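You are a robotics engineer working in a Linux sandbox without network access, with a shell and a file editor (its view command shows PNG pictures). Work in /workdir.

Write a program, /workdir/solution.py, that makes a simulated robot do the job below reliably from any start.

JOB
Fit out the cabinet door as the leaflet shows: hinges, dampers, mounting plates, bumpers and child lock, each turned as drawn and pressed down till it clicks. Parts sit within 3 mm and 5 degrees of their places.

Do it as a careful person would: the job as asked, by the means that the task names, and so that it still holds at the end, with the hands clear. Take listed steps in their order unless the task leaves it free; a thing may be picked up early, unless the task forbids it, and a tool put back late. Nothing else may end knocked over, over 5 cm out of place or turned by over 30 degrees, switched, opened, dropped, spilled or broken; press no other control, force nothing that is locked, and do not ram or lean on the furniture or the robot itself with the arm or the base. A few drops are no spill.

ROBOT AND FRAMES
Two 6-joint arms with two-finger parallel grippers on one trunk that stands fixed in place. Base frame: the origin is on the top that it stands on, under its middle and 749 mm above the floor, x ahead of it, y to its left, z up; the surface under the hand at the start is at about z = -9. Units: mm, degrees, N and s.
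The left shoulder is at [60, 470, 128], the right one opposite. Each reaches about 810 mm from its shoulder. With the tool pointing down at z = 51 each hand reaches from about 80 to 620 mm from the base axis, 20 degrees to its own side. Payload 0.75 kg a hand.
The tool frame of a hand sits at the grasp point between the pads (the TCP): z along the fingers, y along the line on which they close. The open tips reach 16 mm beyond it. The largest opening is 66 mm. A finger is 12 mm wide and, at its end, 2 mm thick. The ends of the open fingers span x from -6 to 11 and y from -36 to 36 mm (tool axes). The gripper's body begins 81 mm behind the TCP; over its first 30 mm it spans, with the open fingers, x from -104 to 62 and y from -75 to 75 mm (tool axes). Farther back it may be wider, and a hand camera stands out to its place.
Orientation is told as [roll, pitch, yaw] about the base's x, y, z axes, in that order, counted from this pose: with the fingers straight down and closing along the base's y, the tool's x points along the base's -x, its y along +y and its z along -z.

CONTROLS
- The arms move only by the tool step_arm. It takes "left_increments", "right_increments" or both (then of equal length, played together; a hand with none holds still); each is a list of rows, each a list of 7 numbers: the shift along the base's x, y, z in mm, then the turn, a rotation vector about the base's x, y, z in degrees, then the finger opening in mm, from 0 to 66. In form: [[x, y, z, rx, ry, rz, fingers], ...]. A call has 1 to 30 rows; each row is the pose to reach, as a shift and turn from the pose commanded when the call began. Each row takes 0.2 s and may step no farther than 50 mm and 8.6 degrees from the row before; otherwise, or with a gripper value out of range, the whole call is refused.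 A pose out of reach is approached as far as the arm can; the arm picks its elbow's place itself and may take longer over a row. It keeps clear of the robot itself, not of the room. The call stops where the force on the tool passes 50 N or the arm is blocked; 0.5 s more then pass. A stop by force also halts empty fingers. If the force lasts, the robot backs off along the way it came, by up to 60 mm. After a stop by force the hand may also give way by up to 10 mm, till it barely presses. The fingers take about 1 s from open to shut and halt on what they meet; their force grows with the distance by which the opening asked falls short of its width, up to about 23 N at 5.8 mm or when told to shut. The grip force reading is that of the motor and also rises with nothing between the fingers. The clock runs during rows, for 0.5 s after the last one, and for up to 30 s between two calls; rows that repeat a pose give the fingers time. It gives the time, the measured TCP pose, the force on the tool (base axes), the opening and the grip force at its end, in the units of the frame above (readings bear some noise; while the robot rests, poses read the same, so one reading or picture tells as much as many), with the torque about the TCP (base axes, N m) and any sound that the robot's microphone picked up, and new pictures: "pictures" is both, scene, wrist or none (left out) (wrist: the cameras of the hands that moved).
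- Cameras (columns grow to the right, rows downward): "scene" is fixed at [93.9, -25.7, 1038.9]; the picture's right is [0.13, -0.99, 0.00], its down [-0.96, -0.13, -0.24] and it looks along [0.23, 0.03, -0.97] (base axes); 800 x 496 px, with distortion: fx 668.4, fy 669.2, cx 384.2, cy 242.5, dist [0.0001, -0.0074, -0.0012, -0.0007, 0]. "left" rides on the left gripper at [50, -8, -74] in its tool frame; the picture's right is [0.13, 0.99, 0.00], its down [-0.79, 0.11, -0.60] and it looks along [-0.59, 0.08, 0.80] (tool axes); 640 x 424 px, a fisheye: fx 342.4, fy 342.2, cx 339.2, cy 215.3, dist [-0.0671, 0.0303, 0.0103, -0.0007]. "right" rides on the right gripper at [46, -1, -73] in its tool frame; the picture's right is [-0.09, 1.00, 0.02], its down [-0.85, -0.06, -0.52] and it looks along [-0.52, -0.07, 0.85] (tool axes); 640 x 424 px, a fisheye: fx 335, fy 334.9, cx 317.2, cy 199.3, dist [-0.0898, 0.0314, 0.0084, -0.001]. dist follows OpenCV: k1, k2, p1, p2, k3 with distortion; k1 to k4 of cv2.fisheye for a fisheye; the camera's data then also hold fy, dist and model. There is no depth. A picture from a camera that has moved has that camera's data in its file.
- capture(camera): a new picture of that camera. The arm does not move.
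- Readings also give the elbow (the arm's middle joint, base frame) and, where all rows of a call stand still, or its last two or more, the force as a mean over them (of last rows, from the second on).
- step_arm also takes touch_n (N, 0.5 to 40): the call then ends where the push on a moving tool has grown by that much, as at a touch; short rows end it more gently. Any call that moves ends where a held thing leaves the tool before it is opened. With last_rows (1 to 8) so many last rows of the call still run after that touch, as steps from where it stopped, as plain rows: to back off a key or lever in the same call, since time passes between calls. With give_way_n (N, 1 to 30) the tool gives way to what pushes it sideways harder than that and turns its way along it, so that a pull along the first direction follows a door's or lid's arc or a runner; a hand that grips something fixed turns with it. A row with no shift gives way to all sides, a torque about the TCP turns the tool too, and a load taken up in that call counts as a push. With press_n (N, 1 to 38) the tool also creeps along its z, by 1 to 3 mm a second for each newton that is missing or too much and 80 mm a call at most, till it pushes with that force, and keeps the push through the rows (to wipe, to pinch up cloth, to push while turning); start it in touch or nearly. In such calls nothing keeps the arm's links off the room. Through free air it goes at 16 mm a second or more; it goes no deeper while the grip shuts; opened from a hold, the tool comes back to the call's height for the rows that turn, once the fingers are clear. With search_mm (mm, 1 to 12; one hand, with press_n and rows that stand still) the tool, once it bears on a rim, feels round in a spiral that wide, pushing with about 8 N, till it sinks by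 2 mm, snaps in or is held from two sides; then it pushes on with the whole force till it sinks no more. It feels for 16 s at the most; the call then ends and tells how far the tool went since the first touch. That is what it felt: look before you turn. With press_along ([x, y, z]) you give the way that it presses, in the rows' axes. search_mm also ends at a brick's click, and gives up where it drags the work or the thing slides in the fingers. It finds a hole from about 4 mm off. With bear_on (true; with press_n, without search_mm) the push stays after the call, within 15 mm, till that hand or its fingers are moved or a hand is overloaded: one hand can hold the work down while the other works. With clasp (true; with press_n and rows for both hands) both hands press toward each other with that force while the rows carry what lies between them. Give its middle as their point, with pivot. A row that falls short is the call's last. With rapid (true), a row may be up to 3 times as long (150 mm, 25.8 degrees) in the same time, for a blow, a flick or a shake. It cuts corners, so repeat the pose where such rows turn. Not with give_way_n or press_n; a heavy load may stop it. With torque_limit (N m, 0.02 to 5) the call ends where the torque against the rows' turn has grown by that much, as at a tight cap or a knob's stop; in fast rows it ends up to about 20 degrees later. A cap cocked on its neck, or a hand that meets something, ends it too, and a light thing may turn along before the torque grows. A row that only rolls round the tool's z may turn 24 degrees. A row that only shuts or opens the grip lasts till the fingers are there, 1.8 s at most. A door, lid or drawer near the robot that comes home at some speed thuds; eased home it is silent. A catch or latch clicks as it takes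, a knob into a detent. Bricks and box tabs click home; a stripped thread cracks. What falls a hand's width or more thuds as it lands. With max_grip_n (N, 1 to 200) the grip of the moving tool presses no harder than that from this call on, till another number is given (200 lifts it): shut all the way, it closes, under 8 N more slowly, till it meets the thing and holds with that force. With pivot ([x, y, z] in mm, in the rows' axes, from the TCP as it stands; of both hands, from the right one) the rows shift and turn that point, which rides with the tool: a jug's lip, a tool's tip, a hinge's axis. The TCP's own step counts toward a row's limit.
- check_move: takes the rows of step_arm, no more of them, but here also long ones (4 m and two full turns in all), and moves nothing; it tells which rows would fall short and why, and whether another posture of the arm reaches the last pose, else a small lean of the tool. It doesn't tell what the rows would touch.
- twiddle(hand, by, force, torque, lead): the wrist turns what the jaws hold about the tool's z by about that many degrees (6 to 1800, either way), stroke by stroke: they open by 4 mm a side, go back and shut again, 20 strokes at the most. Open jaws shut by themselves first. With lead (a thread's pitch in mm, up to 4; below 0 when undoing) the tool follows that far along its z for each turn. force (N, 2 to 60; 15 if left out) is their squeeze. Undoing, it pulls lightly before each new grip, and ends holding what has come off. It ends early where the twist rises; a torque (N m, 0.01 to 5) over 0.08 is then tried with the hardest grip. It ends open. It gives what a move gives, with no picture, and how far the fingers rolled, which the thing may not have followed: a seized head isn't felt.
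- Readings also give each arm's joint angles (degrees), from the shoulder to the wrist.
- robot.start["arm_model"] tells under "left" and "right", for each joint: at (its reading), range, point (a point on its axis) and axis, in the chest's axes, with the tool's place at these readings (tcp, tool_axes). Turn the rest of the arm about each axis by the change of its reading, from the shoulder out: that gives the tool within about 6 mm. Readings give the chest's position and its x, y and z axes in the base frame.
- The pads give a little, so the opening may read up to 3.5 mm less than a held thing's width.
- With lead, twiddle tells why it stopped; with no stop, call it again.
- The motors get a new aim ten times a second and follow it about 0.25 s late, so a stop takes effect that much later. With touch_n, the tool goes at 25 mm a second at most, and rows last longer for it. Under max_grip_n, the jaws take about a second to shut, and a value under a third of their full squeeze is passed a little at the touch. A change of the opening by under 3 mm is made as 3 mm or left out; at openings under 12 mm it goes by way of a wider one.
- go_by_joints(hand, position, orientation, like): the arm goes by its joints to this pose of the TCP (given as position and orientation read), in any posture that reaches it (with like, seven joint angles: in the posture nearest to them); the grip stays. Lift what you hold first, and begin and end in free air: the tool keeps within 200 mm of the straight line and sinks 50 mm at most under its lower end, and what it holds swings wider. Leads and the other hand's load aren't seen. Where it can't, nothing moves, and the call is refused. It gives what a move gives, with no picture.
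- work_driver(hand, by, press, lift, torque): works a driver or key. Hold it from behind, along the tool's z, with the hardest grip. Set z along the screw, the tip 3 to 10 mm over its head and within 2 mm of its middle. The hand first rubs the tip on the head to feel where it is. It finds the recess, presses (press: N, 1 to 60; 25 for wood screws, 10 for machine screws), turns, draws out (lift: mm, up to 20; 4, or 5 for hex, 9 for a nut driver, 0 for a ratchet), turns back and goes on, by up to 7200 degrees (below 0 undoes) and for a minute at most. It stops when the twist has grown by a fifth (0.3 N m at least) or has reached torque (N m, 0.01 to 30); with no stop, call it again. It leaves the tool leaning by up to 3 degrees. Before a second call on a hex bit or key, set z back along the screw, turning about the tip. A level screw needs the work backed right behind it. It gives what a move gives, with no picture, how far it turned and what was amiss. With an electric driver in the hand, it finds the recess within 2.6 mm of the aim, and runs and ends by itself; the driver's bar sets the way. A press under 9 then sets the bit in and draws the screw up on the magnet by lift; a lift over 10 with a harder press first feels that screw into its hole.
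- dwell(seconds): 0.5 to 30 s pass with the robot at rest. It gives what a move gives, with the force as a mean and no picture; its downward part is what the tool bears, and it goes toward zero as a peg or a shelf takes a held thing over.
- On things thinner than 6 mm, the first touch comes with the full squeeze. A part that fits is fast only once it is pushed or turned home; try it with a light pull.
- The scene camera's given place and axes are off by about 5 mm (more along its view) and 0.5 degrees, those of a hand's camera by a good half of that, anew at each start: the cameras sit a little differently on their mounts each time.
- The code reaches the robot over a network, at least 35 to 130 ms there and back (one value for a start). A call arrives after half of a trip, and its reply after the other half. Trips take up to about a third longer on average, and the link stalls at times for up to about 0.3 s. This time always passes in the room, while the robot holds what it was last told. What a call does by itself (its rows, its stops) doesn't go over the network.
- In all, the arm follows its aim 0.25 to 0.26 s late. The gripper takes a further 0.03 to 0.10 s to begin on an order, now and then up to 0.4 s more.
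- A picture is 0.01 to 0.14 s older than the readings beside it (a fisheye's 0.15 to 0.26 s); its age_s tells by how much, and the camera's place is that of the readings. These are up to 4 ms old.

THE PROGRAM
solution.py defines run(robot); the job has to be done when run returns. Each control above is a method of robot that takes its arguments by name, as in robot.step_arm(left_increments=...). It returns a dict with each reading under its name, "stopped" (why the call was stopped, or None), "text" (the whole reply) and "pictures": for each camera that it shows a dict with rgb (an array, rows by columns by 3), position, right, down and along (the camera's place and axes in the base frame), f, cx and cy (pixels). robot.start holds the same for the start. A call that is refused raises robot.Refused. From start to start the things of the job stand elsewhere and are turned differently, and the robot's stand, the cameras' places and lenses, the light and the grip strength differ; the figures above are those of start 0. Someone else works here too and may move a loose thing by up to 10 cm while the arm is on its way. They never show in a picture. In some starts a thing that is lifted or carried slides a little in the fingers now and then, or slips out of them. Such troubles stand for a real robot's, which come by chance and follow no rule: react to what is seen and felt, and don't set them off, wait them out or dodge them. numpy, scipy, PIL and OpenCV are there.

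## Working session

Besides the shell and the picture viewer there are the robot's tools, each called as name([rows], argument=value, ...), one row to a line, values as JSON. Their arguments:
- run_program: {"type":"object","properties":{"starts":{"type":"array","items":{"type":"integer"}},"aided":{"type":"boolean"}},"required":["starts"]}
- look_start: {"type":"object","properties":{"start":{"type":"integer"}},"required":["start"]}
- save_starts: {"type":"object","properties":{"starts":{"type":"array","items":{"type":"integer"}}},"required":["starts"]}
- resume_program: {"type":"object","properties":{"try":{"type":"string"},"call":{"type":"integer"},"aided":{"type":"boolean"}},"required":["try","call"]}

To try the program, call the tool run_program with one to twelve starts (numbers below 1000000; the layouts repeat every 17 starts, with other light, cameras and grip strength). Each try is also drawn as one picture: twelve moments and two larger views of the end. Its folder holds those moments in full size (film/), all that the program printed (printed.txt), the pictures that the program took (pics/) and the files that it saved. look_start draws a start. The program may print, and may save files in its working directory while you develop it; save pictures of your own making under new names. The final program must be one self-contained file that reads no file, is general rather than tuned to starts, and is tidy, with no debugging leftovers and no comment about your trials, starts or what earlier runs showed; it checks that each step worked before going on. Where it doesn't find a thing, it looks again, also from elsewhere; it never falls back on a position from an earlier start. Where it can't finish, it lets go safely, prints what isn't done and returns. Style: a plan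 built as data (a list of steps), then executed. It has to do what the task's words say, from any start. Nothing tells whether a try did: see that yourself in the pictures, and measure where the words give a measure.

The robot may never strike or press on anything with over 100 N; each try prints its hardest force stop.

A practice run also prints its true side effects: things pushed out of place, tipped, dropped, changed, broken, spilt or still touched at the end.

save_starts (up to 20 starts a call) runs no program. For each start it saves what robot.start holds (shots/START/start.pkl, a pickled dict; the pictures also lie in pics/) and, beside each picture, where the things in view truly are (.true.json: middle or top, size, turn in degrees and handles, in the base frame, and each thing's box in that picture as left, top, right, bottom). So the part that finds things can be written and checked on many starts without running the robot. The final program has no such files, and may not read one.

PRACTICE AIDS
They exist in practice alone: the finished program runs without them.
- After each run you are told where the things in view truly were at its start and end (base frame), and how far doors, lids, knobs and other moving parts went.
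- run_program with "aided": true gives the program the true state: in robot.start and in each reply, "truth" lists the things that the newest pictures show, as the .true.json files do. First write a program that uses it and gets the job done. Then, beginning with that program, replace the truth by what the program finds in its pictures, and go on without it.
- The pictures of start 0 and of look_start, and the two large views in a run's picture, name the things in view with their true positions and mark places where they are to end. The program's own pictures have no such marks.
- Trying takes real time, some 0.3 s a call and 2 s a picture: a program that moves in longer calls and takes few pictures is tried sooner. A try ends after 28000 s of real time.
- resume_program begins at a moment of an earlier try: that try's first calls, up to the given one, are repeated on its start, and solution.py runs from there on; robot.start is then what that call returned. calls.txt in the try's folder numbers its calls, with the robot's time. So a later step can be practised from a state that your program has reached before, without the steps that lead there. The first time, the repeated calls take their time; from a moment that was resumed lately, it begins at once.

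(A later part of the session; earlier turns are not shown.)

resume_program(try="055_start400", call=421)

```text
start 400: the program ran to its end; ended at 633 s after 1 calls; force stops 0; side effects: none; picture: runs/057_start400/film.png
truly, at the start (base frame, mm): bored cabinet door middle [334.0, 38.0, 2.0], turned -83.0 degrees; cup hinge middle [387.0, 347.0, 43.0], turned -75.0 degrees; cup hinge middle [420.0, -217.0, 43.0], turned -76.0 degrees; hinge damper middle [219.0, 421.0, 2.0], turned 66.0 degrees; hinge damper middle [463.0, -140.0, 2.0], turned -7.0 degrees; mounting plate middle [312.0, 387.0, 41.0], turned 100.0 degrees; mounting plate middle [358.0, -289.0, 41.0], turned 91.0 degrees; door bumper middle [225.0, 234.0, -2.0], turned -110.0 degrees; door bumper middle [232.0, -242.0, -2.0], turned 115.0 degrees; child lock middle [237.0, -325.0, 4.0], turned 89.0 degrees; second hinge board middle [355.0, -233.0, 9.0], turned -76.0 degrees; first hinge board middle [322.0, 330.0, 9.0], turned -75.0 degrees
truly, at the end (base frame, mm): bored cabinet door middle [334.0, 38.0, 2.0], turned -83.0 degrees; cup hinge middle [416.0, 139.0, 40.0], turned -83.0 degrees; cup hinge middle [438.0, -41.0, 40.0], turned -83.0 degrees; hinge damper middle [219.0, 421.0, 2.0], turned 66.0 degrees; hinge damper middle [463.0, -140.0, 2.0], turned -7.0 degrees; mounting plate middle [311.0, 388.0, 41.0], turned 100.0 degrees; mounting plate middle [358.0, -289.0, 41.0], turned 91.0 degrees; door bumper middle [225.0, 234.0, -2.0], turned -110.0 degrees; door bumper middle [232.0, -242.0, -2.0], turned 115.0 degrees; child lock middle [237.0, -325.0, 4.0], turned 89.0 degrees; first hinge board middle [322.0, 330.0, 9.0], turned -75.0 degrees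; second hinge board middle [355.0, -233.0, 9.0], turned -76.0 degrees
t: 631.2
left_position: [228.6, 441.7, 20.2]
left_orientation: [-1.9, 38.8, 66.0]
left_wrist_force: [1.0, 2.0, 0.1]
left_ft_torque: [-0.01, -0.04, -0.03]
left_finger_gap: 40.9
left_grasp_force: 0.0
left_joint angles: [-22.6, 1.3, 0.0, 145.4, 30.0, 65.5, 23.5]
left_elbow: [121.1, 495.0, 427.0]
left hand out of reach, approached as far as the arm can: row 1 (row 1: the arm would meet the robot's body; short by 5.0 mm and 0.0 degrees)
right_position: [339.5, -494.6, 236.0]
right_orientation: [0.2, -0.2, -4.9]
right_wrist_force: [5.1, -0.8, 3.1]
right_ft_torque: [-0.08, -0.01, -0.08]
right_finger_gap: 0.0
right_grasp_force: 26.1
right_joint angles: [-5.1, -15.0, 0.0, 104.5, 0.2, 90.3, -0.3]
right_elbow: [39.9, -468.2, 432.9]
left joints allow a turn about the tool's z of: [190.0, -150.0]
chest position: [0.1, 0.1, 128.0]
chest axes: [[1.0, 0.0, 0.0], [0.0, 1.0, 0.0], [0.0, 0.0, 1.0]]
t: 632.8
left_position: [228.6, 441.7, 20.2]
left_orientation: [-1.9, 38.8, 66.0]
left_wrist_force: [1.5, 1.7, 0.7]
left_mean force: [1.25, 1.71, 0.85]
left_ft_torque: [-0.01, -0.05, -0.07]
left_finger_gap: 40.9
left_grasp_force: 0.0
left_joint angles: [-22.6, 1.3, 0.0, 145.4, 30.0, 65.5, 23.5]
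left_elbow: [121.1, 495.0, 427.0]
right_position: [339.5, -494.6, 236.0]
right_orientation: [0.2, -0.2, -4.9]
right_wrist_force: [7.0, 0.1, 2.6]
right_mean force: [5.87, 0.54, 2.3]
right_ft_torque: [-0.05, -0.01, -0.06]
right_finger_gap: 0.0
right_grasp_force: 25.9
right_joint angles: [-5.1, -15.0, 0.0, 104.5, 0.2, 90.3, -0.3]
right_elbow: [39.9, -468.2, 432.9]
chest position: [0.1, 0.1, 128.0]
chest axes: [[1.0, 0.0, 0.0], [0.0, 1.0, 0.0], [0.0, 0.0, 1.0]]
```

resume_program(try="055_start402", call=1096)

```text
start 402: the program ran to its end; ended at 1615 s after 1 calls; force stops 0; side effects: none; picture: runs/058_start402/film.png
truly, at the start (base frame, mm): bored cabinet door middle [292.0, 25.0, 2.0], turned -92.0 degrees; cup hinge middle [379.0, 305.0, 44.0], turned -97.0 degrees; cup hinge middle [349.0, -267.0, 44.0], turned -107.0 degrees; hinge damper middle [309.0, 445.0, 2.0], turned 18.0 degrees; hinge damper middle [161.0, -212.0, 2.0], turned -109.0 degrees; mounting plate middle [326.0, 337.0, 42.0], turned 93.0 degrees; mounting plate middle [279.0, -258.0, 42.0], turned 85.0 degrees; door bumper middle [229.0, 272.0, 16.0], turned 110.0 degrees; door bumper middle [229.0, -338.0, -2.0], turned -55.0 degrees; child lock middle [198.0, -264.0, 31.0], turned -107.0 degrees; second hinge board middle [283.0, -247.0, 10.0], turned -107.0 degrees; first hinge board middle [311.0, 313.0, 10.0], turned -97.0 degrees
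truly, at the end (base frame, mm): bored cabinet door middle [293.0, 25.0, 2.0], turned -92.0 degrees; cup hinge middle [392.0, 113.0, 41.0], turned -92.0 degrees; cup hinge middle [385.0, -71.0, 41.0], turned -92.0 degrees; hinge damper middle [381.0, 114.0, 20.0], turned -91.0 degrees; hinge damper middle [374.0, -70.0, 20.0], turned -92.0 degrees; mounting plate middle [417.0, 113.0, 62.0], turned -91.0 degrees; mounting plate middle [411.0, -72.0, 62.0], turned -92.0 degrees; door bumper middle [197.0, 163.0, 13.0], turned -160.0 degrees; door bumper middle [229.0, -338.0, -2.0], turned -55.0 degrees; child lock middle [198.0, -264.0, 31.0], turned -107.0 degrees; second hinge board middle [283.0, -247.0, 10.0], turned -107.0 degrees; first hinge board middle [311.0, 313.0, 10.0], turned -97.0 degrees
t: 1613.7
left_position: [339.4, 494.8, 232.5]
left_orientation: [0.1, -0.1, 5.3]
left_wrist_force: [1.8, -0.6, -4.4]
left_ft_torque: [-0.02, -0.08, 0.09]
left_finger_gap: 0.0
left_grasp_force: 16.3
left_joint angles: [-4.9, -14.9, 0.0, 105.1, -0.1, 89.8, 0.3]
left_elbow: [40.0, 467.9, 432.9]
right_position: [220.9, -351.8, 29.8]
right_orientation: [4.4, -21.6, 46.2]
right_wrist_force: [1.3, 0.4, 4.7]
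right_ft_torque: [-0.04, 0.1, 0.0]
right_finger_gap: 23.5
right_grasp_force: 0.0
right_joint angles: [24.3, -27.1, 0.0, 160.8, 24.5, 30.1, -42.4]
right_elbow: [-16.0, -504.1, 422.2]
right hand out of reach, approached as far as the arm can: row 1 (row 1: the arm would meet the robot's body; short by 7.0 mm and 0.0 degrees)
right joints allow a turn about the tool's z of: [0.0, -30.0]
chest position: [-0.0, 0.2, 128.1]
chest axes: [[1.0, 0.0, 0.0], [0.0, 1.0, 0.0], [0.0, 0.0, 1.0]]
t: 1615.2
left_position: [339.4, 494.8, 232.5]
left_orientation: [0.1, -0.1, 5.3]
left_wrist_force: [0.5, -0.6, -3.9]
left_mean force: [0.8, -0.87, -3.78]
left_ft_torque: [-0.02, -0.1, 0.07]
left_finger_gap: 0.0
left_grasp_force: 16.6
left_joint angles: [-4.9, -14.9, 0.0, 105.1, -0.1, 89.8, 0.3]
left_elbow: [40.0, 467.9, 432.9]
right_position: [220.9, -351.8, 29.8]
right_orientation: [4.4, -21.6, 46.2]
right_wrist_force: [1.3, -0.3, 3.9]
right_mean force: [0.96, -0.46, 4.09]
right_ft_torque: [-0.04, 0.13, 0.01]
right_finger_gap: 23.5
right_grasp_force: 0.0
right_joint angles: [24.3, -27.1, 0.0, 160.8, 24.5, 30.1, -42.4]
right_elbow: [-16.0, -504.1, 422.2]
chest position: [-0.0, 0.2, 128.1]
chest axes: [[1.0, 0.0, 0.0], [0.0, 1.0, 0.0], [0.0, 0.0, 1.0]]
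```

```bash
cd /workdir && cp tmp/final_v10.py solution.py && cmp solution.py runs/055_start403/solution.py && echo restored
```

```text
restored
```

run_program(starts=[404,405,406,407,408])

```text
start 404: the program ran to its end; ended at 2220 s after 1461 calls; force stops 2, the hardest at 50 N; side effects: none; picture: runs/059_start404/film.png
truly, at the start (base frame, mm): bored cabinet door middle [399.0, 99.0, 9.0], turned -80.0 degrees; cup hinge middle [406.0, 367.0, 52.0], turned -91.0 degrees; cup hinge middle [479.0, -162.0, 52.0], turned -77.0 degrees; hinge damper middle [311.0, 256.0, 9.0], turned 107.0 degrees; hinge damper middle [445.0, -293.0, 9.0], turned 91.0 degrees; mounting plate middle [349.0, 392.0, 50.0], turned 81.0 degrees; mounting plate middle [425.0, -199.0, 50.0], turned 103.0 degrees; door bumper middle [209.0, 351.0, 5.0], turned -1.0 degrees; door bumper middle [309.0, -298.0, 5.0], turned -54.0 degrees; child lock middle [266.0, -185.0, 12.0], turned 103.0 degrees; second hinge board middle [411.0, -175.0, 17.0], turned -79.0 degrees; door leaflet middle [638.0, 135.0, 123.0], turned -85.0 degrees; first hinge board middle [337.0, 368.0, 17.0], turned -91.0 degrees
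truly, at the end (base frame, mm): bored cabinet door middle [399.0, 101.0, 9.0], turned -79.0 degrees; cup hinge middle [476.0, 211.0, 49.0], turned -79.0 degrees; cup hinge middle [512.0, 28.0, 49.0], turned -79.0 degrees; hinge damper middle [465.0, 209.0, 28.0], turned -79.0 degrees; hinge damper middle [501.0, 26.0, 28.0], turned -80.0 degrees; mounting plate middle [502.0, 216.0, 70.0], turned -79.0 degrees; mounting plate middle [538.0, 33.0, 70.0], turned -79.0 degrees; door bumper middle [272.0, 216.0, 21.0], turned 49.0 degrees; door bumper middle [325.0, -53.0, 21.0], turned -54.0 degrees; child lock middle [312.0, 84.0, 36.0], turned -79.0 degrees; first hinge board middle [336.0, 368.0, 17.0], turned -91.0 degrees; second hinge board middle [410.0, -176.0, 17.0], turned -79.0 degrees
fit the second hinge: the left arm stopped: stopped in row 4 (left hand): the force on the tool passed its limit at 50 N (the readings are from after the stop); the commanded pose is now the measured one
fit the second hinge: the left arm stopped: stopped in row 4 (left hand): the force on the tool passed its limit at 50 N (the readings are from after the stop); the commanded pose is now the measured one
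fit the first damper: the damper has slid in the fingers
fit the second mounting plate: the plate has slid in the fingers
The door is fitted out.

start 405: the program ran to its end; ended at 2016 s after 1353 calls; force stops 0; side effects: none; picture: runs/059_start405/film.png
truly, at the start (base frame, mm): bored cabinet door middle [292.0, 43.0, 9.0], turned -10.0 degrees; cup hinge middle [443.0, 279.0, 23.0], turned -151.0 degrees; cup hinge middle [401.0, -342.0, 10.0], turned 127.0 degrees; hinge damper middle [400.0, 290.0, 28.0], turned 0.0 degrees; hinge damper middle [238.0, -119.0, 12.0], turned -165.0 degrees; mounting plate middle [300.0, 331.0, 49.0], turned 155.0 degrees; mounting plate middle [309.0, -275.0, 49.0], turned 92.0 degrees; door bumper middle [243.0, 360.0, 6.0], turned -170.0 degrees; door bumper middle [158.0, -274.0, 6.0], turned -160.0 degrees; child lock middle [153.0, -308.0, 16.0], turned -93.0 degrees; second hinge board middle [281.0, -240.0, 17.0], turned -83.0 degrees; first hinge board middle [355.0, 314.0, 17.0], turned -21.0 degrees; door leaflet middle [583.0, -48.0, 129.0], turned -90.0 degrees
truly, at the end (base frame, mm): bored cabinet door middle [292.0, 43.0, 9.0], turned -10.0 degrees; cup hinge middle [218.0, 151.0, 48.0], turned -10.0 degrees; cup hinge middle [397.0, 121.0, 48.0], turned -9.0 degrees; hinge damper middle [395.0, 110.0, 28.0], turned -9.0 degrees; hinge damper middle [216.0, 141.0, 28.0], turned -10.0 degrees; mounting plate middle [223.0, 176.0, 68.0], turned -9.0 degrees; door bumper middle [144.0, -32.0, 20.0], turned -31.0 degrees; door bumper middle [406.0, -77.0, 20.0], turned -93.0 degrees; child lock middle [277.0, -42.0, 35.0], turned -9.0 degrees; first hinge board middle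 [355.0, 314.0, 17.0], turned -21.0 degrees; second hinge board middle [281.0, -240.0, 17.0], turned -83.0 degrees
The door is fitted out.

start 406: the program ran to its end; ended at 2198 s after 1402 calls; force stops 0; side effects: none; picture: runs/059_start406/film.png
truly, at the start (base frame, mm): bored cabinet door middle [341.0, 24.0, 3.0], turned -85.0 degrees; cup hinge middle [375.0, 290.0, 46.0], turned -87.0 degrees; cup hinge middle [473.0, -172.0, 16.0], turned -137.0 degrees; hinge damper middle [403.0, 403.0, 3.0], turned -107.0 degrees; hinge damper middle [264.0, -363.0, 3.0], turned -125.0 degrees; mounting plate middle [296.0, 351.0, 45.0], turned 80.0 degrees; mounting plate middle [346.0, -300.0, 45.0], turned 108.0 degrees; door bumper middle [444.0, 216.0, -1.0], turned -148.0 degrees; door bumper middle [407.0, -222.0, 12.0], turned -5.0 degrees; child lock middle [272.0, -286.0, 33.0], turned -85.0 degrees; second hinge board middle [349.0, -237.0, 11.0], turned -85.0 degrees; first hinge board middle [303.0, 287.0, 11.0], turned -87.0 degrees
truly, at the end (base frame, mm): bored cabinet door middle [340.0, 24.0, 3.0], turned -85.0 degrees; cup hinge middle [432.0, 128.0, 43.0], turned -84.0 degrees; cup hinge middle [448.0, -64.0, 43.0], turned -85.0 degrees; hinge damper middle [421.0, 127.0, 22.0], turned -84.0 degrees; hinge damper middle [437.0, -65.0, 22.0], turned -85.0 degrees; mounting plate middle [459.0, 130.0, 65.0], turned -84.0 degrees; mounting plate middle [475.0, -62.0, 65.0], turned -85.0 degrees; door bumper middle [224.0, 155.0, 14.0], turned -73.0 degrees; door bumper middle [247.0, -126.0, 14.0], turned 76.0 degrees; child lock middle [250.0, 16.0, 30.0], turned -85.0 degrees; first hinge board middle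 [303.0, 287.0, 11.0], turned -87.0 degrees; second hinge board middle [349.0, -237.0, 11.0], turned -85.0 degrees
The door is fitted out.

start 407: the program ran to its end; ended at 1700 s after 1172 calls; force stops 0; side effects: none; picture: runs/059_start407/film.png
truly, at the start (base frame, mm): bored cabinet door middle [328.0, 84.0, 10.0], turned -180.0 degrees; cup hinge middle [369.0, 341.0, 51.0], turned -79.0 degrees; cup hinge middle [400.0, -116.0, 21.0], turned 21.0 degrees; hinge damper middle [280.0, 459.0, 13.0], turned -174.0 degrees; hinge damper middle [363.0, -321.0, 10.0], turned -17.0 degrees; mounting plate middle [315.0, 379.0, 49.0], turned 97.0 degrees; mounting plate middle [309.0, -241.0, 49.0], turned 114.0 degrees; door bumper middle [301.0, 228.0, 7.0], turned -93.0 degrees; door bumper middle [296.0, -320.0, 8.0], turned -155.0 degrees; child lock middle [220.0, -268.0, 38.0], turned -82.0 degrees; second hinge board middle [288.0, -219.0, 18.0], turned -82.0 degrees; first hinge board middle [304.0, 332.0, 18.0], turned -82.0 degrees
truly, at the end (base frame, mm): bored cabinet door middle [326.0, 79.0, 10.0], turned -179.0 degrees; cup hinge middle [239.0, -16.0, 48.0], turned -179.0 degrees; cup hinge middle [417.0, -12.0, 48.0], turned -179.0 degrees; hinge damper middle [239.0, -6.0, 28.0], turned -180.0 degrees; hinge damper middle [417.0, -1.0, 28.0], turned -178.0 degrees; mounting plate middle [418.0, -37.0, 68.0], turned -178.0 degrees; mounting plate middle [240.0, -41.0, 68.0], turned -179.0 degrees; door bumper middle [454.0, 179.0, 21.0], turned 99.0 degrees; door bumper middle [193.0, 173.0, 21.0], turned -6.0 degrees; child lock middle [324.0, 163.0, 36.0], turned -178.0 degrees; first hinge board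 middle [304.0, 332.0, 18.0], turned -82.0 degrees; second hinge board middle [287.0, -219.0, 18.0], turned -82.0 degrees
The door is fitted out.

start 408: the program ran to its end; ended at 1921 s after 1361 calls; force stops 0; side effects: none; picture: runs/059_start408/film.png
truly, at the start (base frame, mm): bored cabinet door middle [350.0, 55.0, 2.0], turned -88.0 degrees; cup hinge middle [399.0, 335.0, 45.0], turned -104.0 degrees; cup hinge middle [445.0, -240.0, 45.0], turned -90.0 degrees; hinge damper middle [321.0, 235.0, 0.0], turned -104.0 degrees; hinge damper middle [427.0, -127.0, 0.0], turned -26.0 degrees; mounting plate middle [348.0, 369.0, 43.0], turned 58.0 degrees; mounting plate middle [383.0, -257.0, 43.0], turned 88.0 degrees; door bumper middle [317.0, 461.0, -2.0], turned 54.0 degrees; door bumper middle [331.0, -342.0, -2.0], turned -40.0 degrees; child lock middle [190.0, -247.0, 5.0], turned -77.0 degrees; second hinge board middle [375.0, -239.0, 10.0], turned -90.0 degrees; first hinge board middle [331.0, 351.0, 10.0], turned -104.0 degrees; door leaflet middle [626.0, -29.0, 114.0], turned -82.0 degrees
truly, at the end (base frame, mm): bored cabinet door middle [349.0, 55.0, 2.0], turned -87.0 degrees; cup hinge middle [443.0, 153.0, 42.0], turned -88.0 degrees; cup hinge middle [452.0, -34.0, 42.0], turned -87.0 degrees; hinge damper middle [432.0, 153.0, 21.0], turned -88.0 degrees; hinge damper middle [440.0, -35.0, 21.0], turned -86.0 degrees; mounting plate middle [470.0, 155.0, 63.0], turned -87.0 degrees; mounting plate middle [478.0, -33.0, 63.0], turned -87.0 degrees; door bumper middle [241.0, 188.0, 14.0], turned 58.0 degrees; door bumper middle [253.0, -88.0, 13.0], turned -39.0 degrees; child lock middle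 [261.0, 51.0, 29.0], turned -87.0 degrees; first hinge board middle [331.0, 351.0, 10.0], turned -104.0 degrees; second hinge board middle [375.0, -239.0, 10.0], turned -90.0 degrees
fit the first mounting plate: the plate has slid in the fingers
fit the child lock: the lock has been moved
fit the child lock: the lock is not where it was
The door is fitted out.
```

View /workdir/runs/059_start404/film.png

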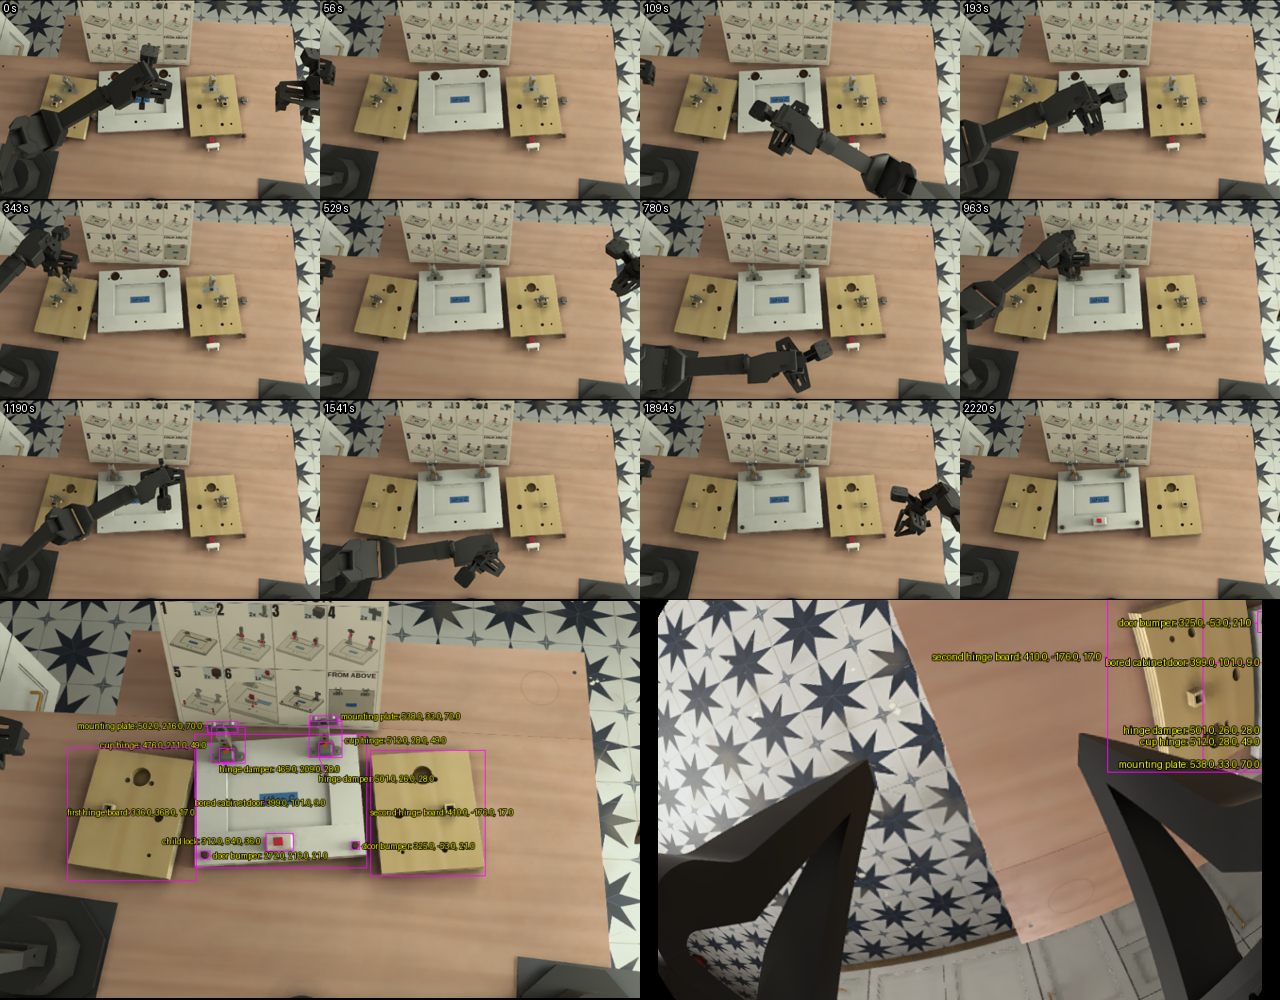

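save_starts(starts=[404])

```text
shots/404: start.pkl, pics/000_scene.true.json, pics/000_right.true.json, pics/000_left.true.json
```

```bash
cd /workdir/dev && export OMP_NUM_THREADS=1 OPENBLAS_NUM_THREADS=1 && python j1.py 059_start404 230 560 | cut -c1-260
```

```text
256 256
     S1.6 S1.0 S1.1 S1.2 S0.8 S0.9 S0.8 S0.8 S1.0 S1.2 S1.1 S1.1 S1.2 S1.2 S2.0 S1.1 S1.1 S0.8 S0.9 S1.4 S1.6 S3.3 D1.2
250 pic 286 left [464.3 177.2 128.5] [ 34.5  27.7  69.5   3.6  80.2 107.7] tilt 4
     S2.4 D1.2
253 pic 289 left [447.6 200.5 130.2] [33.4 21.8 78.7  3.5 76.7 47.7] tilt 4
     S2.6 D1.2 D1.1
257 pic 293 left [446.7 209.6 124.7] [ 38.8  22.5  79.4 -11.5  78.1  -9.4] tilt 11
     S5.2 D1.1
260 pic 297 left [463.4 243.2 132.2] [  27.9    2.4  114.4    7.7   25.5 -136. ] tilt 38
     S4.8 D1.2
263 pic 300 left [478.5 205.7 130.6] [  30.8   27.    70.3    3.6   80.5 -119.9] tilt 4
     S1.1 S1.1 S1.0 S1.2 S1.2 S1.1 S1.2 S1.0 S1.0 S1.1 S1.2 S1.0 S3.3 S1.6 S5.9 S0.9 G0.8 S3.9 D1.2
283 pic 321 right [ 466.9 -130.2  132.6] [ 41.9  36.2  54.4  -5.3  88.2 108.1] tilt 5
     S2.4 D1.2
286 pic 324 right [ 452.3 -154.9  133.8] [40.8 29.1 66.3 -5.1 83.  47.3] tilt 5
     S3.3 D1.2
289 pic 327 right [ 478.6 -186.2  132.5] [ 36.3  30.2  64.7  -5.4  84.  -47.1] tilt 5
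     S4.2 D1.2 D1.1
293 pic 332 right [ 463.  -184.4  130.6] [  35.8    8.3  106.2   -2.3   29.1 -134.5] tilt 36
     S3.8 D1.2 D1.1
297 pic 336 right [ 449.5 -149.7  138.1] [  47.8   10.5  104.4  -40.4   34.5 -123. ] tilt 42
     S1.6 D1.1
300 pic 339 right [ 448.8 -147.1  112.6] [  48.1   12.9  106.5  -45.3   31.2 -117.2] tilt 43
     S1.1 S1.0 S1.1 S1.0 S1.0 S1.0 S1.0 S1.5 S2.0 D1.2
311 pic 351 right [ 471.  -146.   116.8] [  46.1   15.4  101.7  -42.    32.4 -122. ] tilt 42
     S4.6 D1.2
314 pic 354 right [500.2  29.3 196.2] [  57.3   51.4   24.7  -31.9   73.3 -136.2] tilt 44
     S2.6 D1.2 D1.1
318 pic 358 right [502.9  32.6 102.9] [  57.2   50.5   44.2  -35.9   58.2 -125.9] tilt 43
     S1.4 S1.0 S1.1 S1.0 S2.5 S0.8 S0.8 S1.0 S1.1 S1.0 S1.2 S1.8 S1.6 S0.9 S1.0 S1.2 S1.7 S1.0 S1.2 S1.5 S1.2 S1.0 S1.0 S0.9 S1.4 S2.0 S5.9 S2.6 G0.9 S4.6 D1.2 D1.1
351 pic 393 left [474.2  30.8 127.6] [ 46.4  27.7  77.7   1.4  37.  134. ] tilt 38
     S3.4 D1.1
354 pic 396 left [469.6  36.5 122.5] [45.6 39.2 52.6  3.2 70.6 47.3] tilt 18
     S3.3 D1.1
357 pic 399 left [499.9  62.6 123.8] [ 41.5  40.2  50.6   4.2  71.7 -47.2] tilt 18
     S4.4 D1.1 D1.2
361 pic 403 left [486.7  44.9 125.3] [  49.9   29.4   75.4  -23.1   42.6 -105. ] tilt 38
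     S7.7 S3.3 D1.1
365 pic 408 left [517.8  27.7 152. ] [42.8 48.8 30.6  3.9 78.1 89.9] tilt 23
     S0.9 D1.1
368 pic 411 left [518.6  27.9 136.6] [42.8 47.7 35.5  3.8 74.2 89.6] tilt 23
     S1.1 S1.0 S1.6 S1.0 S1.0 S1.5 S1.4 S1.5 S1.4 S1.4 S1.4 S1.5 S1.4 S1.4 S1.9 D1.1 S2.1 G0.9 S2.2 D1.2 D1.1
390 pic 434 left [473.3  30.4 128.2] [ 46.5  27.7  77.4   1.2  37.5 133.9] tilt 37
     S3.4 D1.2
393 pic 437 left [467.2  35.9 123.3] [45.8 38.9 53.   3.2 70.6 47.4] tilt 18
     S3.4 D1.1
396 pic 440 left [499.1  62.5 124.1] [ 41.4  39.9  51.2   4.5  71.2 -47.1] tilt 18
     S4.4 D1.1
399 pic 443 left [487.4  43.5 128.1] [  49.9   29.4   75.1  -22.8   42.5 -105.1] tilt 38
     S4.8 D1.1
402 pic 446 left [510.8  25.3 151.8] [ 43.5  46.7  34.5   3.8  76.  -89.7] tilt 23
     S0.9 D1.1 D1.1
406 pic 450 left [511.7  24.6 134.1] [ 43.5  46.5  38.3   3.7  72.6 -89.4] tilt 23
     S1.1 S1.0 S1.4 S1.3 S1.0 S1.2 S1.5 S1.4 S1.4 S1.4 S1.5 S1.4 S1.4 S1.5 S1.4 S1.4 S1.4 S1.6 S1.4 D1.1 S2.5 G0.9 S2.5 D1.1
431 pic 476 left [483.1  44.9 127.8] [  50.2   28.6   76.3  -23.    42.2 -104.5] tilt 38
     S4.3 D1.1
434 pic 480 left [497.4  65.9 121.7] [ 41.4  38.9  53.3   4.3  70.1 -47.5] tilt 18
     S3.3 D1.1
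437 pic 483 left [466.7  39.5 120.5] [45.6 38.  55.2  3.2 69.1 46.8] tilt 18
     S3.3 D1.1
440 pic 486 left [470.7  32.  126.8] [ 46.7  27.2  78.8   0.9  36.5 134.6] tilt 38
     S7.9 S4.2 D1.2
444 pic 490 left [511.3  29.8 152.9] [  39.8   51.    26.5   14.5   83.2 -122. ] tilt 24
     S0.9 D1.1 D1.2
448 pic 494 left [510.1  25.2 130.2] [  40.1   51.3   30.1   14.7   80.  -123.2] tilt 24
     S1.3 S1.1 S1.0 S1.0 S1.0 S1.3 S1.4 S1.4 S1.4 S1.5 S1.4 S1.4 S1.5 S1.2 S1.4 S1.2 S1.2 S1.3 S1.2 S5.7 S4.2 S1.4 S3.9 D1.2 D1.1
474 pic 521 left [336.5 253.5  85.9] [  36.3    3.1  114.5    3.6   59.8 -133.2] tilt 4
     S3.3 D1.1
477 pic 525 left [307.  278.3  86.6] [ 35.8  -3.8 122.8   3.7  58.2 -48.9] tilt 4
     S3.3 D1.2
480 pic 528 left [276.5 250.9  86. ] [ 43.2  -4.4 123.6   3.9  58.2  48.3] tilt 4
     S3.3 D1.1
483 pic 531 left [304.3 221.8  88.2] [ 43.6   2.4 114.9   3.7  60.1 133.6] tilt 4
     S9.9 D1.2
486 pic 534 left [307.1 246.9 137.2] [ 40.7  -3.  111.3   2.5  70.6 -33.2] tilt 3
     S2.0 D1.1
489 pic 537 left [305.7 249.9  54.1] [ 40.4   3.7 120.7   2.9  54.7 -34.7] tilt 2
     S1.1 S1.3 S1.0 S1.2 S1.0 S1.1 S1.0 S1.4 S2.2 D1.2 D1.1
501 pic 549 left [310.3 247.2  61.4] [ 40.4   3.6 119.2   2.7  56.  -34. ] tilt 3
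     S8.0 D1.1
504 pic 553 left [143.2  -0.6 150.8] [78.2 23.5 72.   4.3 83.2 21.2] tilt 4
     D2.0
506 pic 555 left [143.2  -0.6 150.8] [78.2 23.5 72.   4.3 83.2 21.2] tilt 4
     S8.6 S0.8 D1.1
510 pic 559 left [395.   97.9 152.7] [ 46.2  27.2  65.8   4.4  84.  138.2] tilt 5
     S2.4 D1.1
513 pic 562 left [392.2 101.7  59.3] [ 46.1  29.7  79.9   4.9  66.8 136.7] tilt 6
     S1.3 S1.2 S1.1 S1.0 S1.0 S0.8 S0.9 S1.1 S1.4 S1.8 S1.3 D1.1
526 pic 575 left [385.1  66.  105. ] [ 49.9  32.7  65.7   3.4  78.9 132.8] tilt 4
     S3.2 D1.1
529 pic 578 left [364.8  97.2 106.3] [49.3 24.7 78.8  3.6 73.6 47.5] tilt 4
     S3.3 D1.1
532 pic 581 left [397.9 122.5 104.2] [ 44.3  25.7  77.6   3.9  74.3 -47.6] tilt 4
     S3.4 D1.1
535 pic 585 left [420.3  93.2 105.7] [  44.9   33.4   64.4    3.6   79.7 -132.2] tilt 4
     S6.0 D1.1
538 pic 588 left [345.  103.2 139.3] [ 68.9  12.2 103.5 -52.4  57.4 -82.2] tilt 46
     S2.2 D1.1
541 pic 591 left [346.5 105.5  43.5] [ 68.7  22.4 109.4 -62.6  49.4 -65.3] tilt 46
     S1.1 S1.1 S1.0 S1.0 S1.1 S1.0 S1.0 S1.5 S2.2 D1.1
552 pic 602 left [371.1 103.2  61.7] [ 65.6  21.9 105.9 -60.8  49.1 -70.6] tilt 46
     S8.0 D1.1
555 pic 605 left [251.4 -21.1 161. ] [ 56.   19.1  87.4  44.3  56.5 -78.7] tilt 43
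     S2.2 D1.2
558 pic 608 left [251.3 -22.4  54.1] [ 56.   28.1  95.   54.1  46.3 -94.5] tilt 43
```

View /workdir/runs/059_start405/film.png

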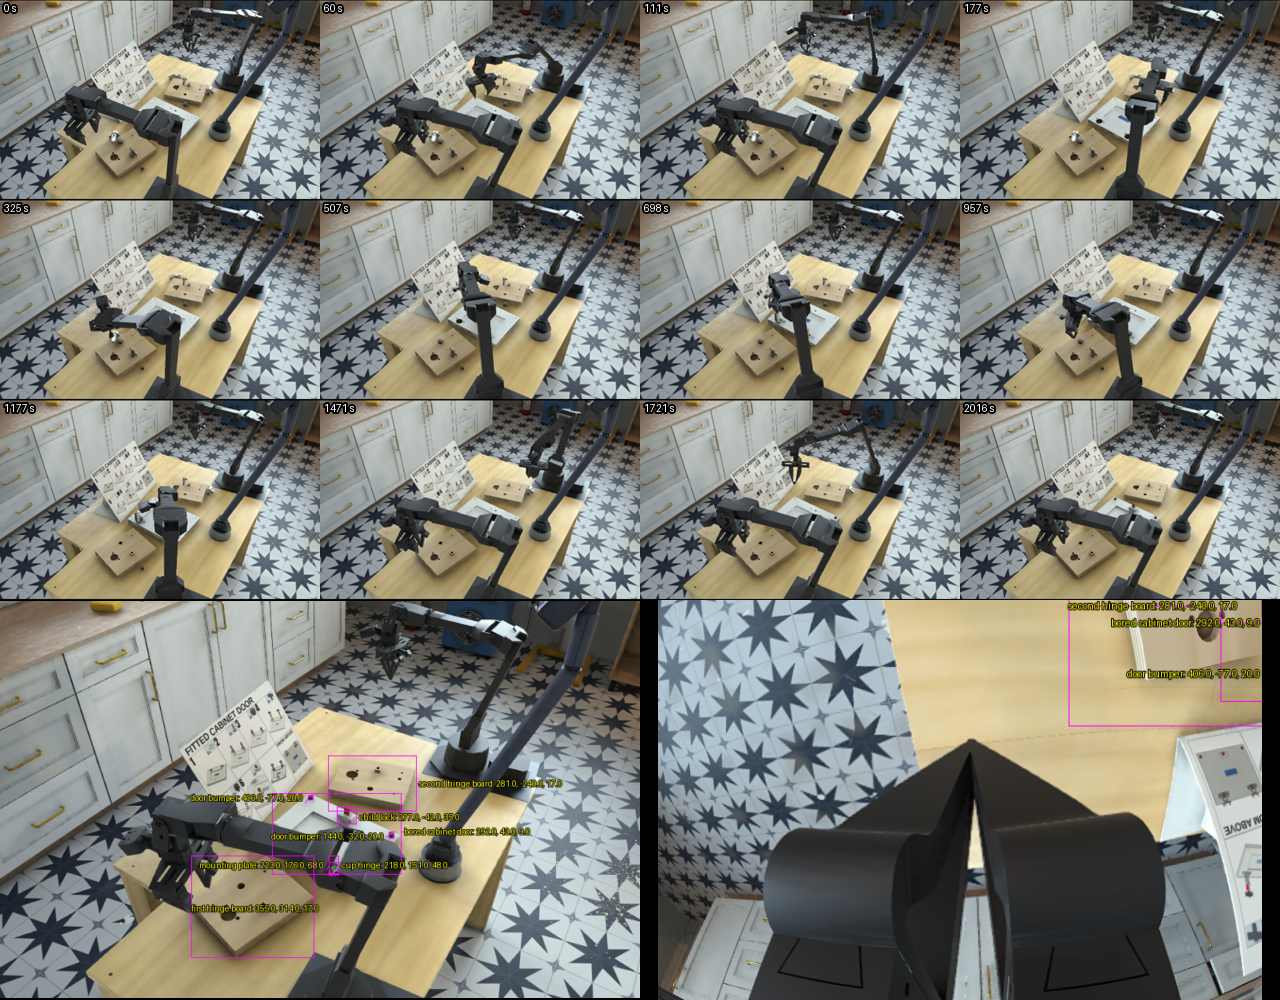

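```bash
cd /workdir/dev && export OMP_NUM_THREADS=1 OPENBLAS_NUM_THREADS=1 && N=8 python pv.py 059_start405 401 146 60 55 1000 1400; cd ..; sed -n 2040,2353p solution.py
```

```text
    arm.creep(backed(part.pose @ grasp.pose, distance) for distance in (26, 21, 16, 11, 7, 3.5, 0))
    tips = apply(part.pose @ grasp.pose, hand_cloud(round(hold.opening))[:20, :3])
    if grasp.rough and (height := (tips[:, 2] - world.floor(tips)).min()) < 4:
        for depth in (height / 2, height + 1):
            arm.push(shifted(part.pose @ grasp.pose, -depth * Z), 1)
    arm.grip(0)
    if not 1.5 < arm.gap < grasp.width + 3:
        doubt(world, part)
        withdraw(arm, hold.opening)
        raise Trouble(f"the fingers missed the {part.kind}")
    world.parts.remove(part)
    miss = offset_of(arm.tool, part.pose @ grasp.pose) * [1, 0, 1, 0, 1, 0]
    arm.load = Thing(part.kind, part.shape, inverse(nudged(grasp.pose, miss)))
    arm.grasp = replace(grasp, width=arm.gap + 1, rough=grasp.rough or not -4 < arm.gap - grasp.width < 1.2)
    arm.slide(shifted(arm.tool, 35 * Z), 5)


def load_offset(arm, goal):
    return (arm.tool @ arm.load.pose - goal)[:3, 3]


def over(arm, goal, height):
    """The tool's pose with the load that high over a goal."""
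    return shifted(goal, height * Z) @ inverse(arm.load.pose)


def beside(arm, goal):
    """The load's pose next to a goal in a hole."""
    return goal @ pose(None, HANDLING[arm.load.kind].aside)


def touch_down(arm, goal, heights):
    """Lowers the load through these heights over a goal till something bears it; returns the height that it has then."""
    for height in heights:
        arm.push(over(arm, goal, height))
        if load_offset(arm, goal)[2] > height + 2.8:
            break
    return load_offset(arm, goal)[2]


def gauge(world, arm, mouth, depth):
    """Touches the load down beside its hole, which tells how far along the line of sight it sits, unless it slides in."""
    rim = beside(arm, mouth)
    arm.creep(over(arm, rim, height) for height in (14, 10, 7, 4))
    height = touch_down(arm, rim, (1.5, -0.5, -2.5, -4.5))
    if height < -1.7:
        height = 0 if np.linalg.norm(load_offset(arm, mouth)[:2]) < 2 else touch_down(arm, rim, (-6.5, -8.5))
    touch = arm.tool
    sight = unit(mouth[:3, 3] - depth * Z - apply(touch, world.calibration.mount(arm.side)[:3, 3]))
    arm.slide(shifted(touch, 10 * Z))
    if abs(height) > 2:
        check_load(world, arm, world.look(arm))
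        height = (touch @ arm.load.pose - rim)[2, 3]
    if abs(height) > 7:
        arm.grasp.rough = True
        raise Trouble(f"the {arm.load.kind} does not meet the rim of its hole")
    arm.load.pose = shifted(arm.load.pose, -height * (sight / min(sight[2], -0.5) * LEVEL + Z) @ touch[:3, :3])
    arm.slide(over(arm, mouth, 10), 3)


def drive(arm, goal, depth):
    """Pushes the load, which has entered its hole, as far as it goes gently; returns whether that is far enough.

    It bears slightly towards -y, because a plate's channel is open on the other side."""
    force, clicks, offset, relief = 0, arm.clicks, load_offset(arm, goal), np.zeros(3)
    while force < np.interp(offset[2], (4, 12, 20), (11, 7.5, 4)) and arm.clicks == clicks and offset[2] > 2.2:
        height = max(offset[2] - min(depth / 5, 5), 1)
        bearing = -0.03 * (depth - height) * goal[:3, 1]
        arm.push(over(arm, shifted(goal, bearing + relief), height), force, arm.load.pose[:3, 3])
        before, offset = offset, load_offset(arm, goal) - bearing
        force += 3.5 * (before[2] - offset[2] < 1)
        if np.linalg.norm(offset[:2]) > 3.5:
            break
        if np.linalg.norm(offset[:2]) > 1:
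            relief = np.clip(relief - 0.5 * offset * LEVEL, -2.5, 2.5)
    return arm.clicks > clicks or -2.5 < offset[2] < 2.5 + min(depth / 4, 4) and np.linalg.norm(offset[:2]) < 3


def insert(world, arm, goal, depth):
    """Taps the load down wherever its hole is likeliest to be, until it goes in."""
    mouth, clicks = shifted(goal, depth * Z), arm.clicks
    offsets = np.array([(x, y, 0) for x in np.arange(-4, 4.1, 0.25) for y in np.arange(-4, 4.1, 0.25)])
    odds = (1 + (offsets ** 2).sum(1) / 2) ** -2.5

    def catch(offset):
        return 0.9 * np.exp(-(np.linalg.norm((offsets - offset)[:, :2], axis=1) / 0.85) ** 4)

    gauge(world, arm, mouth, depth)
    for tap in range(1, 13):
        offset = max(offsets, key=lambda offset: odds @ catch(offset))
        aim = shifted(mouth, offset)
        arm.creep(over(arm, aim, height) for height in (7.5, 5, 3, 1.2))
        height = touch_down(arm, aim, (-1.5, -4.5))
        odds *= 1 - catch(load_offset(arm, mouth))
        sunk = height < -1.2
        if arm.clicks > clicks or sunk and drive(arm, shifted(goal, (offset + load_offset(arm, goal) * LEVEL) / 2), depth):
            return
        arm.slide(shifted(arm.tool, (10 + 6 * sunk - load_offset(arm, mouth)[2]) * Z), 6)
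        check_grip(arm)
        if sunk or tap % 4 == 0:
            check_load(world, arm, world.look(arm))
    raise Trouble(f"the {arm.load.kind} does not go in")


def set_down(world, hold):
    """Puts the load in its place and lets go of it."""
    arm, place, clicks = hold.arm, hold.place, hold.arm.clicks
    goal = place.tracker()
    approach(world, arm, lambda: over(arm, beside(arm, goal()) if place.depth else goal(), place.depth + 18))
    if place.depth:
        insert(world, arm, goal(), place.depth)
    else:
        arm.creep(over(arm, goal(), height) for height in (13, 9, 5))
        touch_down(arm, goal(), np.arange(2, -40, -2))
    arm.push(arm.tool)
    part, arm.load = replace(arm.load, pose=arm.tool @ arm.load.pose), None
    world.parts.append(part)
    try:
        withdraw(arm, hold.opening)
    finally:
        if place.final and arm.clicks > clicks:
            part.pose, part.clicked = goal(), True


def press(world, hold, part):
    """Presses a part down with the shut fingertips, ever harder, till it clicks or proves to be home already."""
    arm, seat, clicks = hold.arm, hold.place.tracker(), hold.arm.clicks
    arm.opening = 0.0
    approach(world, arm, lambda: shifted(seat(), 25 * Z) @ hold.grasp.pose)
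    home, proud = seat() @ hold.grasp.pose, np.clip(part.pose[2, 3] - seat()[2, 3], 1, None)
    arm.creep(shifted(home, (proud + height) * Z) for height in (15, 11, 7, 4, 1.5))
    part.presses += 1
    landing, relief = arm.tool[:3, 3], np.zeros(3)
    for force in range(2, 64, 4):
        arm.push(shifted(home, relief + proud * Z), force)
        proud = min(proud, arm.tool[2, 3] - home[2, 3])
        landing = arm.tool[:3, 3] if force < 8 else landing
        relief += np.clip(landing - arm.tool[:3, 3], -1.5, 1.5) * LEVEL
        if arm.clicks > clicks or proud < -3 or np.linalg.norm(arm.force) > 42:
            break
    arm.push(shifted(home, max(proud, 0) * Z))
    try:
        arm.slide(shifted(home, 25 * Z), 8)
    finally:
        if arm.clicks > clicks or part.presses > 1 and -1.5 < proud < 0.4 * (part.presses - 1):
            part.pose, part.clicked = seat(), True
    if not part.clicked:
        raise Trouble(f"the {part.kind} does not click")


# ---------------------------------------------------------------- the job

def seat_of(world, kind, index):
    return Place(world.seats(kind)[index], 0, HANDLING[kind].depth * world.scale, world.door, True)


def sits(part, seat, height):
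    """Whether a part stands in a seat, turned as it should be and at most that much too high."""
    offset = (part.pose - seat.pose)[:3, 3]
    degrees = angle(part.pose[:3, 2], Z) if part.kind == "bumper" else apart(part.pose, seat.pose)[1]
    return np.linalg.norm(offset[:2]) < 2.5 and -2.5 < offset[2] < height and degrees < 9


def choose_part(world, kind, index):
    """The part for a seat, such that the ways of all parts of its kind are short."""
    seats = [seat[:3, 3] for seat in world.seats(kind)]
    parts = [part for part in world.parts if part.kind == kind]

    def effort(order):
        ways = [np.linalg.norm(part.pose[:3, 3] - seat) for part, seat in zip(order, seats) if part]
        return sum(way ** 2 - 1e6 * (way < 8) for way in ways)

    return min(itertools.permutations(parts + [None] * (len(seats) - len(parts))), key=effort)[index]


def obstacle(world, part, seat):
    """A loose part that lies too near a seat, if any."""
    cloud = placed(part.shape.cloud, seat.pose)
    return next((other for other in world.parts if other is not part and not other.clicked and other.gaps(cloud).min() < 6), None)


def get_bearings(world):
    """Calibrates both arms on the door, and finds the leaflet, the boards and the parts."""
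    world.forget()
    for arm in world.arms[::-1]:
        world.park(arm)
    slanted = [view for arm in world.arms for view in calibrate(world, arm)]
    slanted = list(map(world.posed, slanted))
    verify_calibration(world, slanted)
    world.fixtures.append(find_leaflet(world, slanted))
    views = [view for arm in world.arms[::-1] for view in overflight(world, arm)]
    watch(world, views)
    find_boards(world, views)
    for view in views:
        resight(world, world.posed(view))
    seek_parts(world, list(map(world.posed, views)))


def has_bearings(world):
    return bool(world.surveys)


def attempt(world, action, hold, *details):
    """Acts with a hold; if that goes wrong, the hold counts as worse from then on."""
    world.failures.append(hold.tool)
    action(world, hold, *details)
    world.failures.pop()


def put_aside(world, arm):
    """Sets an arm's load down on a free spot."""
    arm.grasp.rough = True
    check_load(world, arm, world.look(arm))
    attempt(world, set_down, plan_release(world, arm, seat_of(world, arm.load.kind, -1)))


def fit_part(world, kind, index):
    """Does whatever is next to get a part into this seat."""
    if arm := next((arm for arm in world.arms if arm.load), None):
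        if arm.load.kind != kind:
            return put_aside(world, arm)
        check_load(world, arm, world.look(arm))
        return attempt(world, set_down, plan_release(world, arm, seat_of(world, kind, index)))
    if not choose_part(world, kind, index):
        survey(world)
    if not (part := choose_part(world, kind, index)):
        raise Trouble(f"no {kind} is to be seen")
    if not (part := examine(world, part.centre, part)):
        raise Trouble(f"the {kind} is not where it was")
    seat = seat_of(world, kind, index)
    if sits(part, seat, 0.7 * seat.depth) and part.presses < 3:
        return attempt(world, press, plan_press(world, part, seat), part)
    if (other := obstacle(world, part, seat)) and (other := examine(world, other.centre, other)):
        hold = plan_pick(world, other, seat_of(world, other.kind, -1))
        attempt(world, pick, hold, other)
        return put_aside(world, hold.arm)
    return attempt(world, pick, plan_pick(world, part, seat_of(world, kind, index)), part)


def is_fitted(world, kind, index):
    return any(part.kind == kind and part.clicked and sits(part, seat_of(world, kind, index), 1) for part in world.parts)


def clear_hands(world):
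    for arm in world.arms:
        if arm.load:
            put_aside(world, arm)
    if world.working:
        world.park(world.working)


def hands_are_clear(world):
    return not world.working and not any(arm.load for arm in world.arms)


def recover(world):
    """Frees an arm that was stopped, and brings what is known of the things up to date."""
    for arm in world.arms:
        if arm.halted:
            arm.free()
        for place, part in itertools.product(arm.pops, world.parts):
            if np.linalg.norm(part.centre - place) < 80:
                part.clicked, part.presses = False, int(part.clicked)
        arm.pops.clear()
    while has_bearings(world) and (world.stale or world.lacking() and world.surveys.count(world.lacking()) < 2):
        survey(world)


@dataclass(frozen=True)
class Step:
    """A step of the job: work does whatever is next for it, done tells whether it holds."""
    name: str
    work: Callable
    done: Callable
    details: tuple = ()


PLAN = [
    Step("find the door and its parts", get_bearings, has_bearings),
    Step("fit the first hinge", fit_part, is_fitted, ("hinge", 0)),
    Step("fit the second hinge", fit_part, is_fitted, ("hinge", 1)),
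    Step("fit the first damper", fit_part, is_fitted, ("damper", 0)),
    Step("fit the second damper", fit_part, is_fitted, ("damper", 1)),
    Step("fit the first mounting plate", fit_part, is_fitted, ("plate", 0)),
    Step("fit the second mounting plate", fit_part, is_fitted, ("plate", 1)),
    Step("fit the first bumper", fit_part, is_fitted, ("bumper", 0)),
    Step("fit the second bumper", fit_part, is_fitted, ("bumper", 1)),
    Step("fit the child lock", fit_part, is_fitted, ("lock", 0)),
]
FINISH = [Step("let go and take the hands clear", clear_hands, hands_are_clear)]
PATIENCE, SETBACK = 60, 3       # the tries that a step may use up, and how many more a trouble counts for


def execute(world, plan):
    """Works at the first step that does not hold, as long as there is one; returns those that had to be left."""
    tries = collections.Counter()
    while (left := [step for step in plan if not step.done(world, *step.details)]) and tries[left[0]] < PATIENCE:
        step = left[0]
        tries[step] += 1
        try:
            recover(world)
            step.work(world, *step.details)
        except (Trouble, world.robot.Refused, ValueError, cv2.error) as trouble:
            tries[step] += SETBACK
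            print(f"{step.name}: {trouble}")
    return left


def run(robot):
    world = World(robot)
    left = execute(world, PLAN) + execute(world, FINISH)
    print("Not done: " + "; ".join(step.name for step in left) if left else "The door is fitted out.")
```

View /workdir/tmp/m.png

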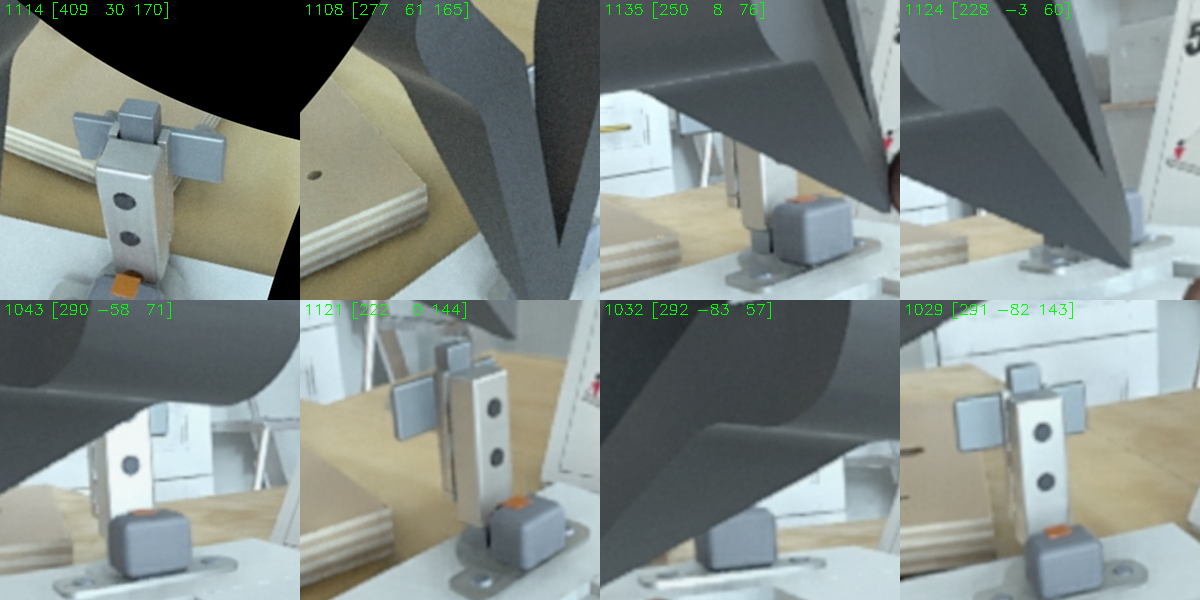

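```bash
cd /workdir && cmp solution.py tmp/final_v10.py && cat > solution.py <<'E'
def run(robot):
    print("\n".join(l for l in robot.start["text"].splitlines() if not l.startswith(("right", "chest"))))
    print("\n".join(l for l in robot.dwell(seconds=1.0)["text"].splitlines() if not l.startswith(("right", "chest"))))
E
sed -n '380,386p;422,428p;464,470p' runs/059_start404/calls.txt
```

```text
380 585.7 s step_arm
381 587.1 s step_arm
382 588.5 s step_arm
383 590.4 s step_arm
384 591.5 s dwell
385 593.6 s step_arm
386 594.5 s go_by_joints
422 644.7 s step_arm
423 646.1 s step_arm
424 647.7 s step_arm
425 649.1 s step_arm
426 650.2 s dwell
427 652.7 s step_arm
428 653.6 s go_by_joints
464 709.3 s step_arm
465 710.5 s step_arm
466 711.8 s step_arm
467 713.0 s step_arm
468 718.7 s step_arm
469 722.9 s step_arm
470 724.3 s step_arm
```

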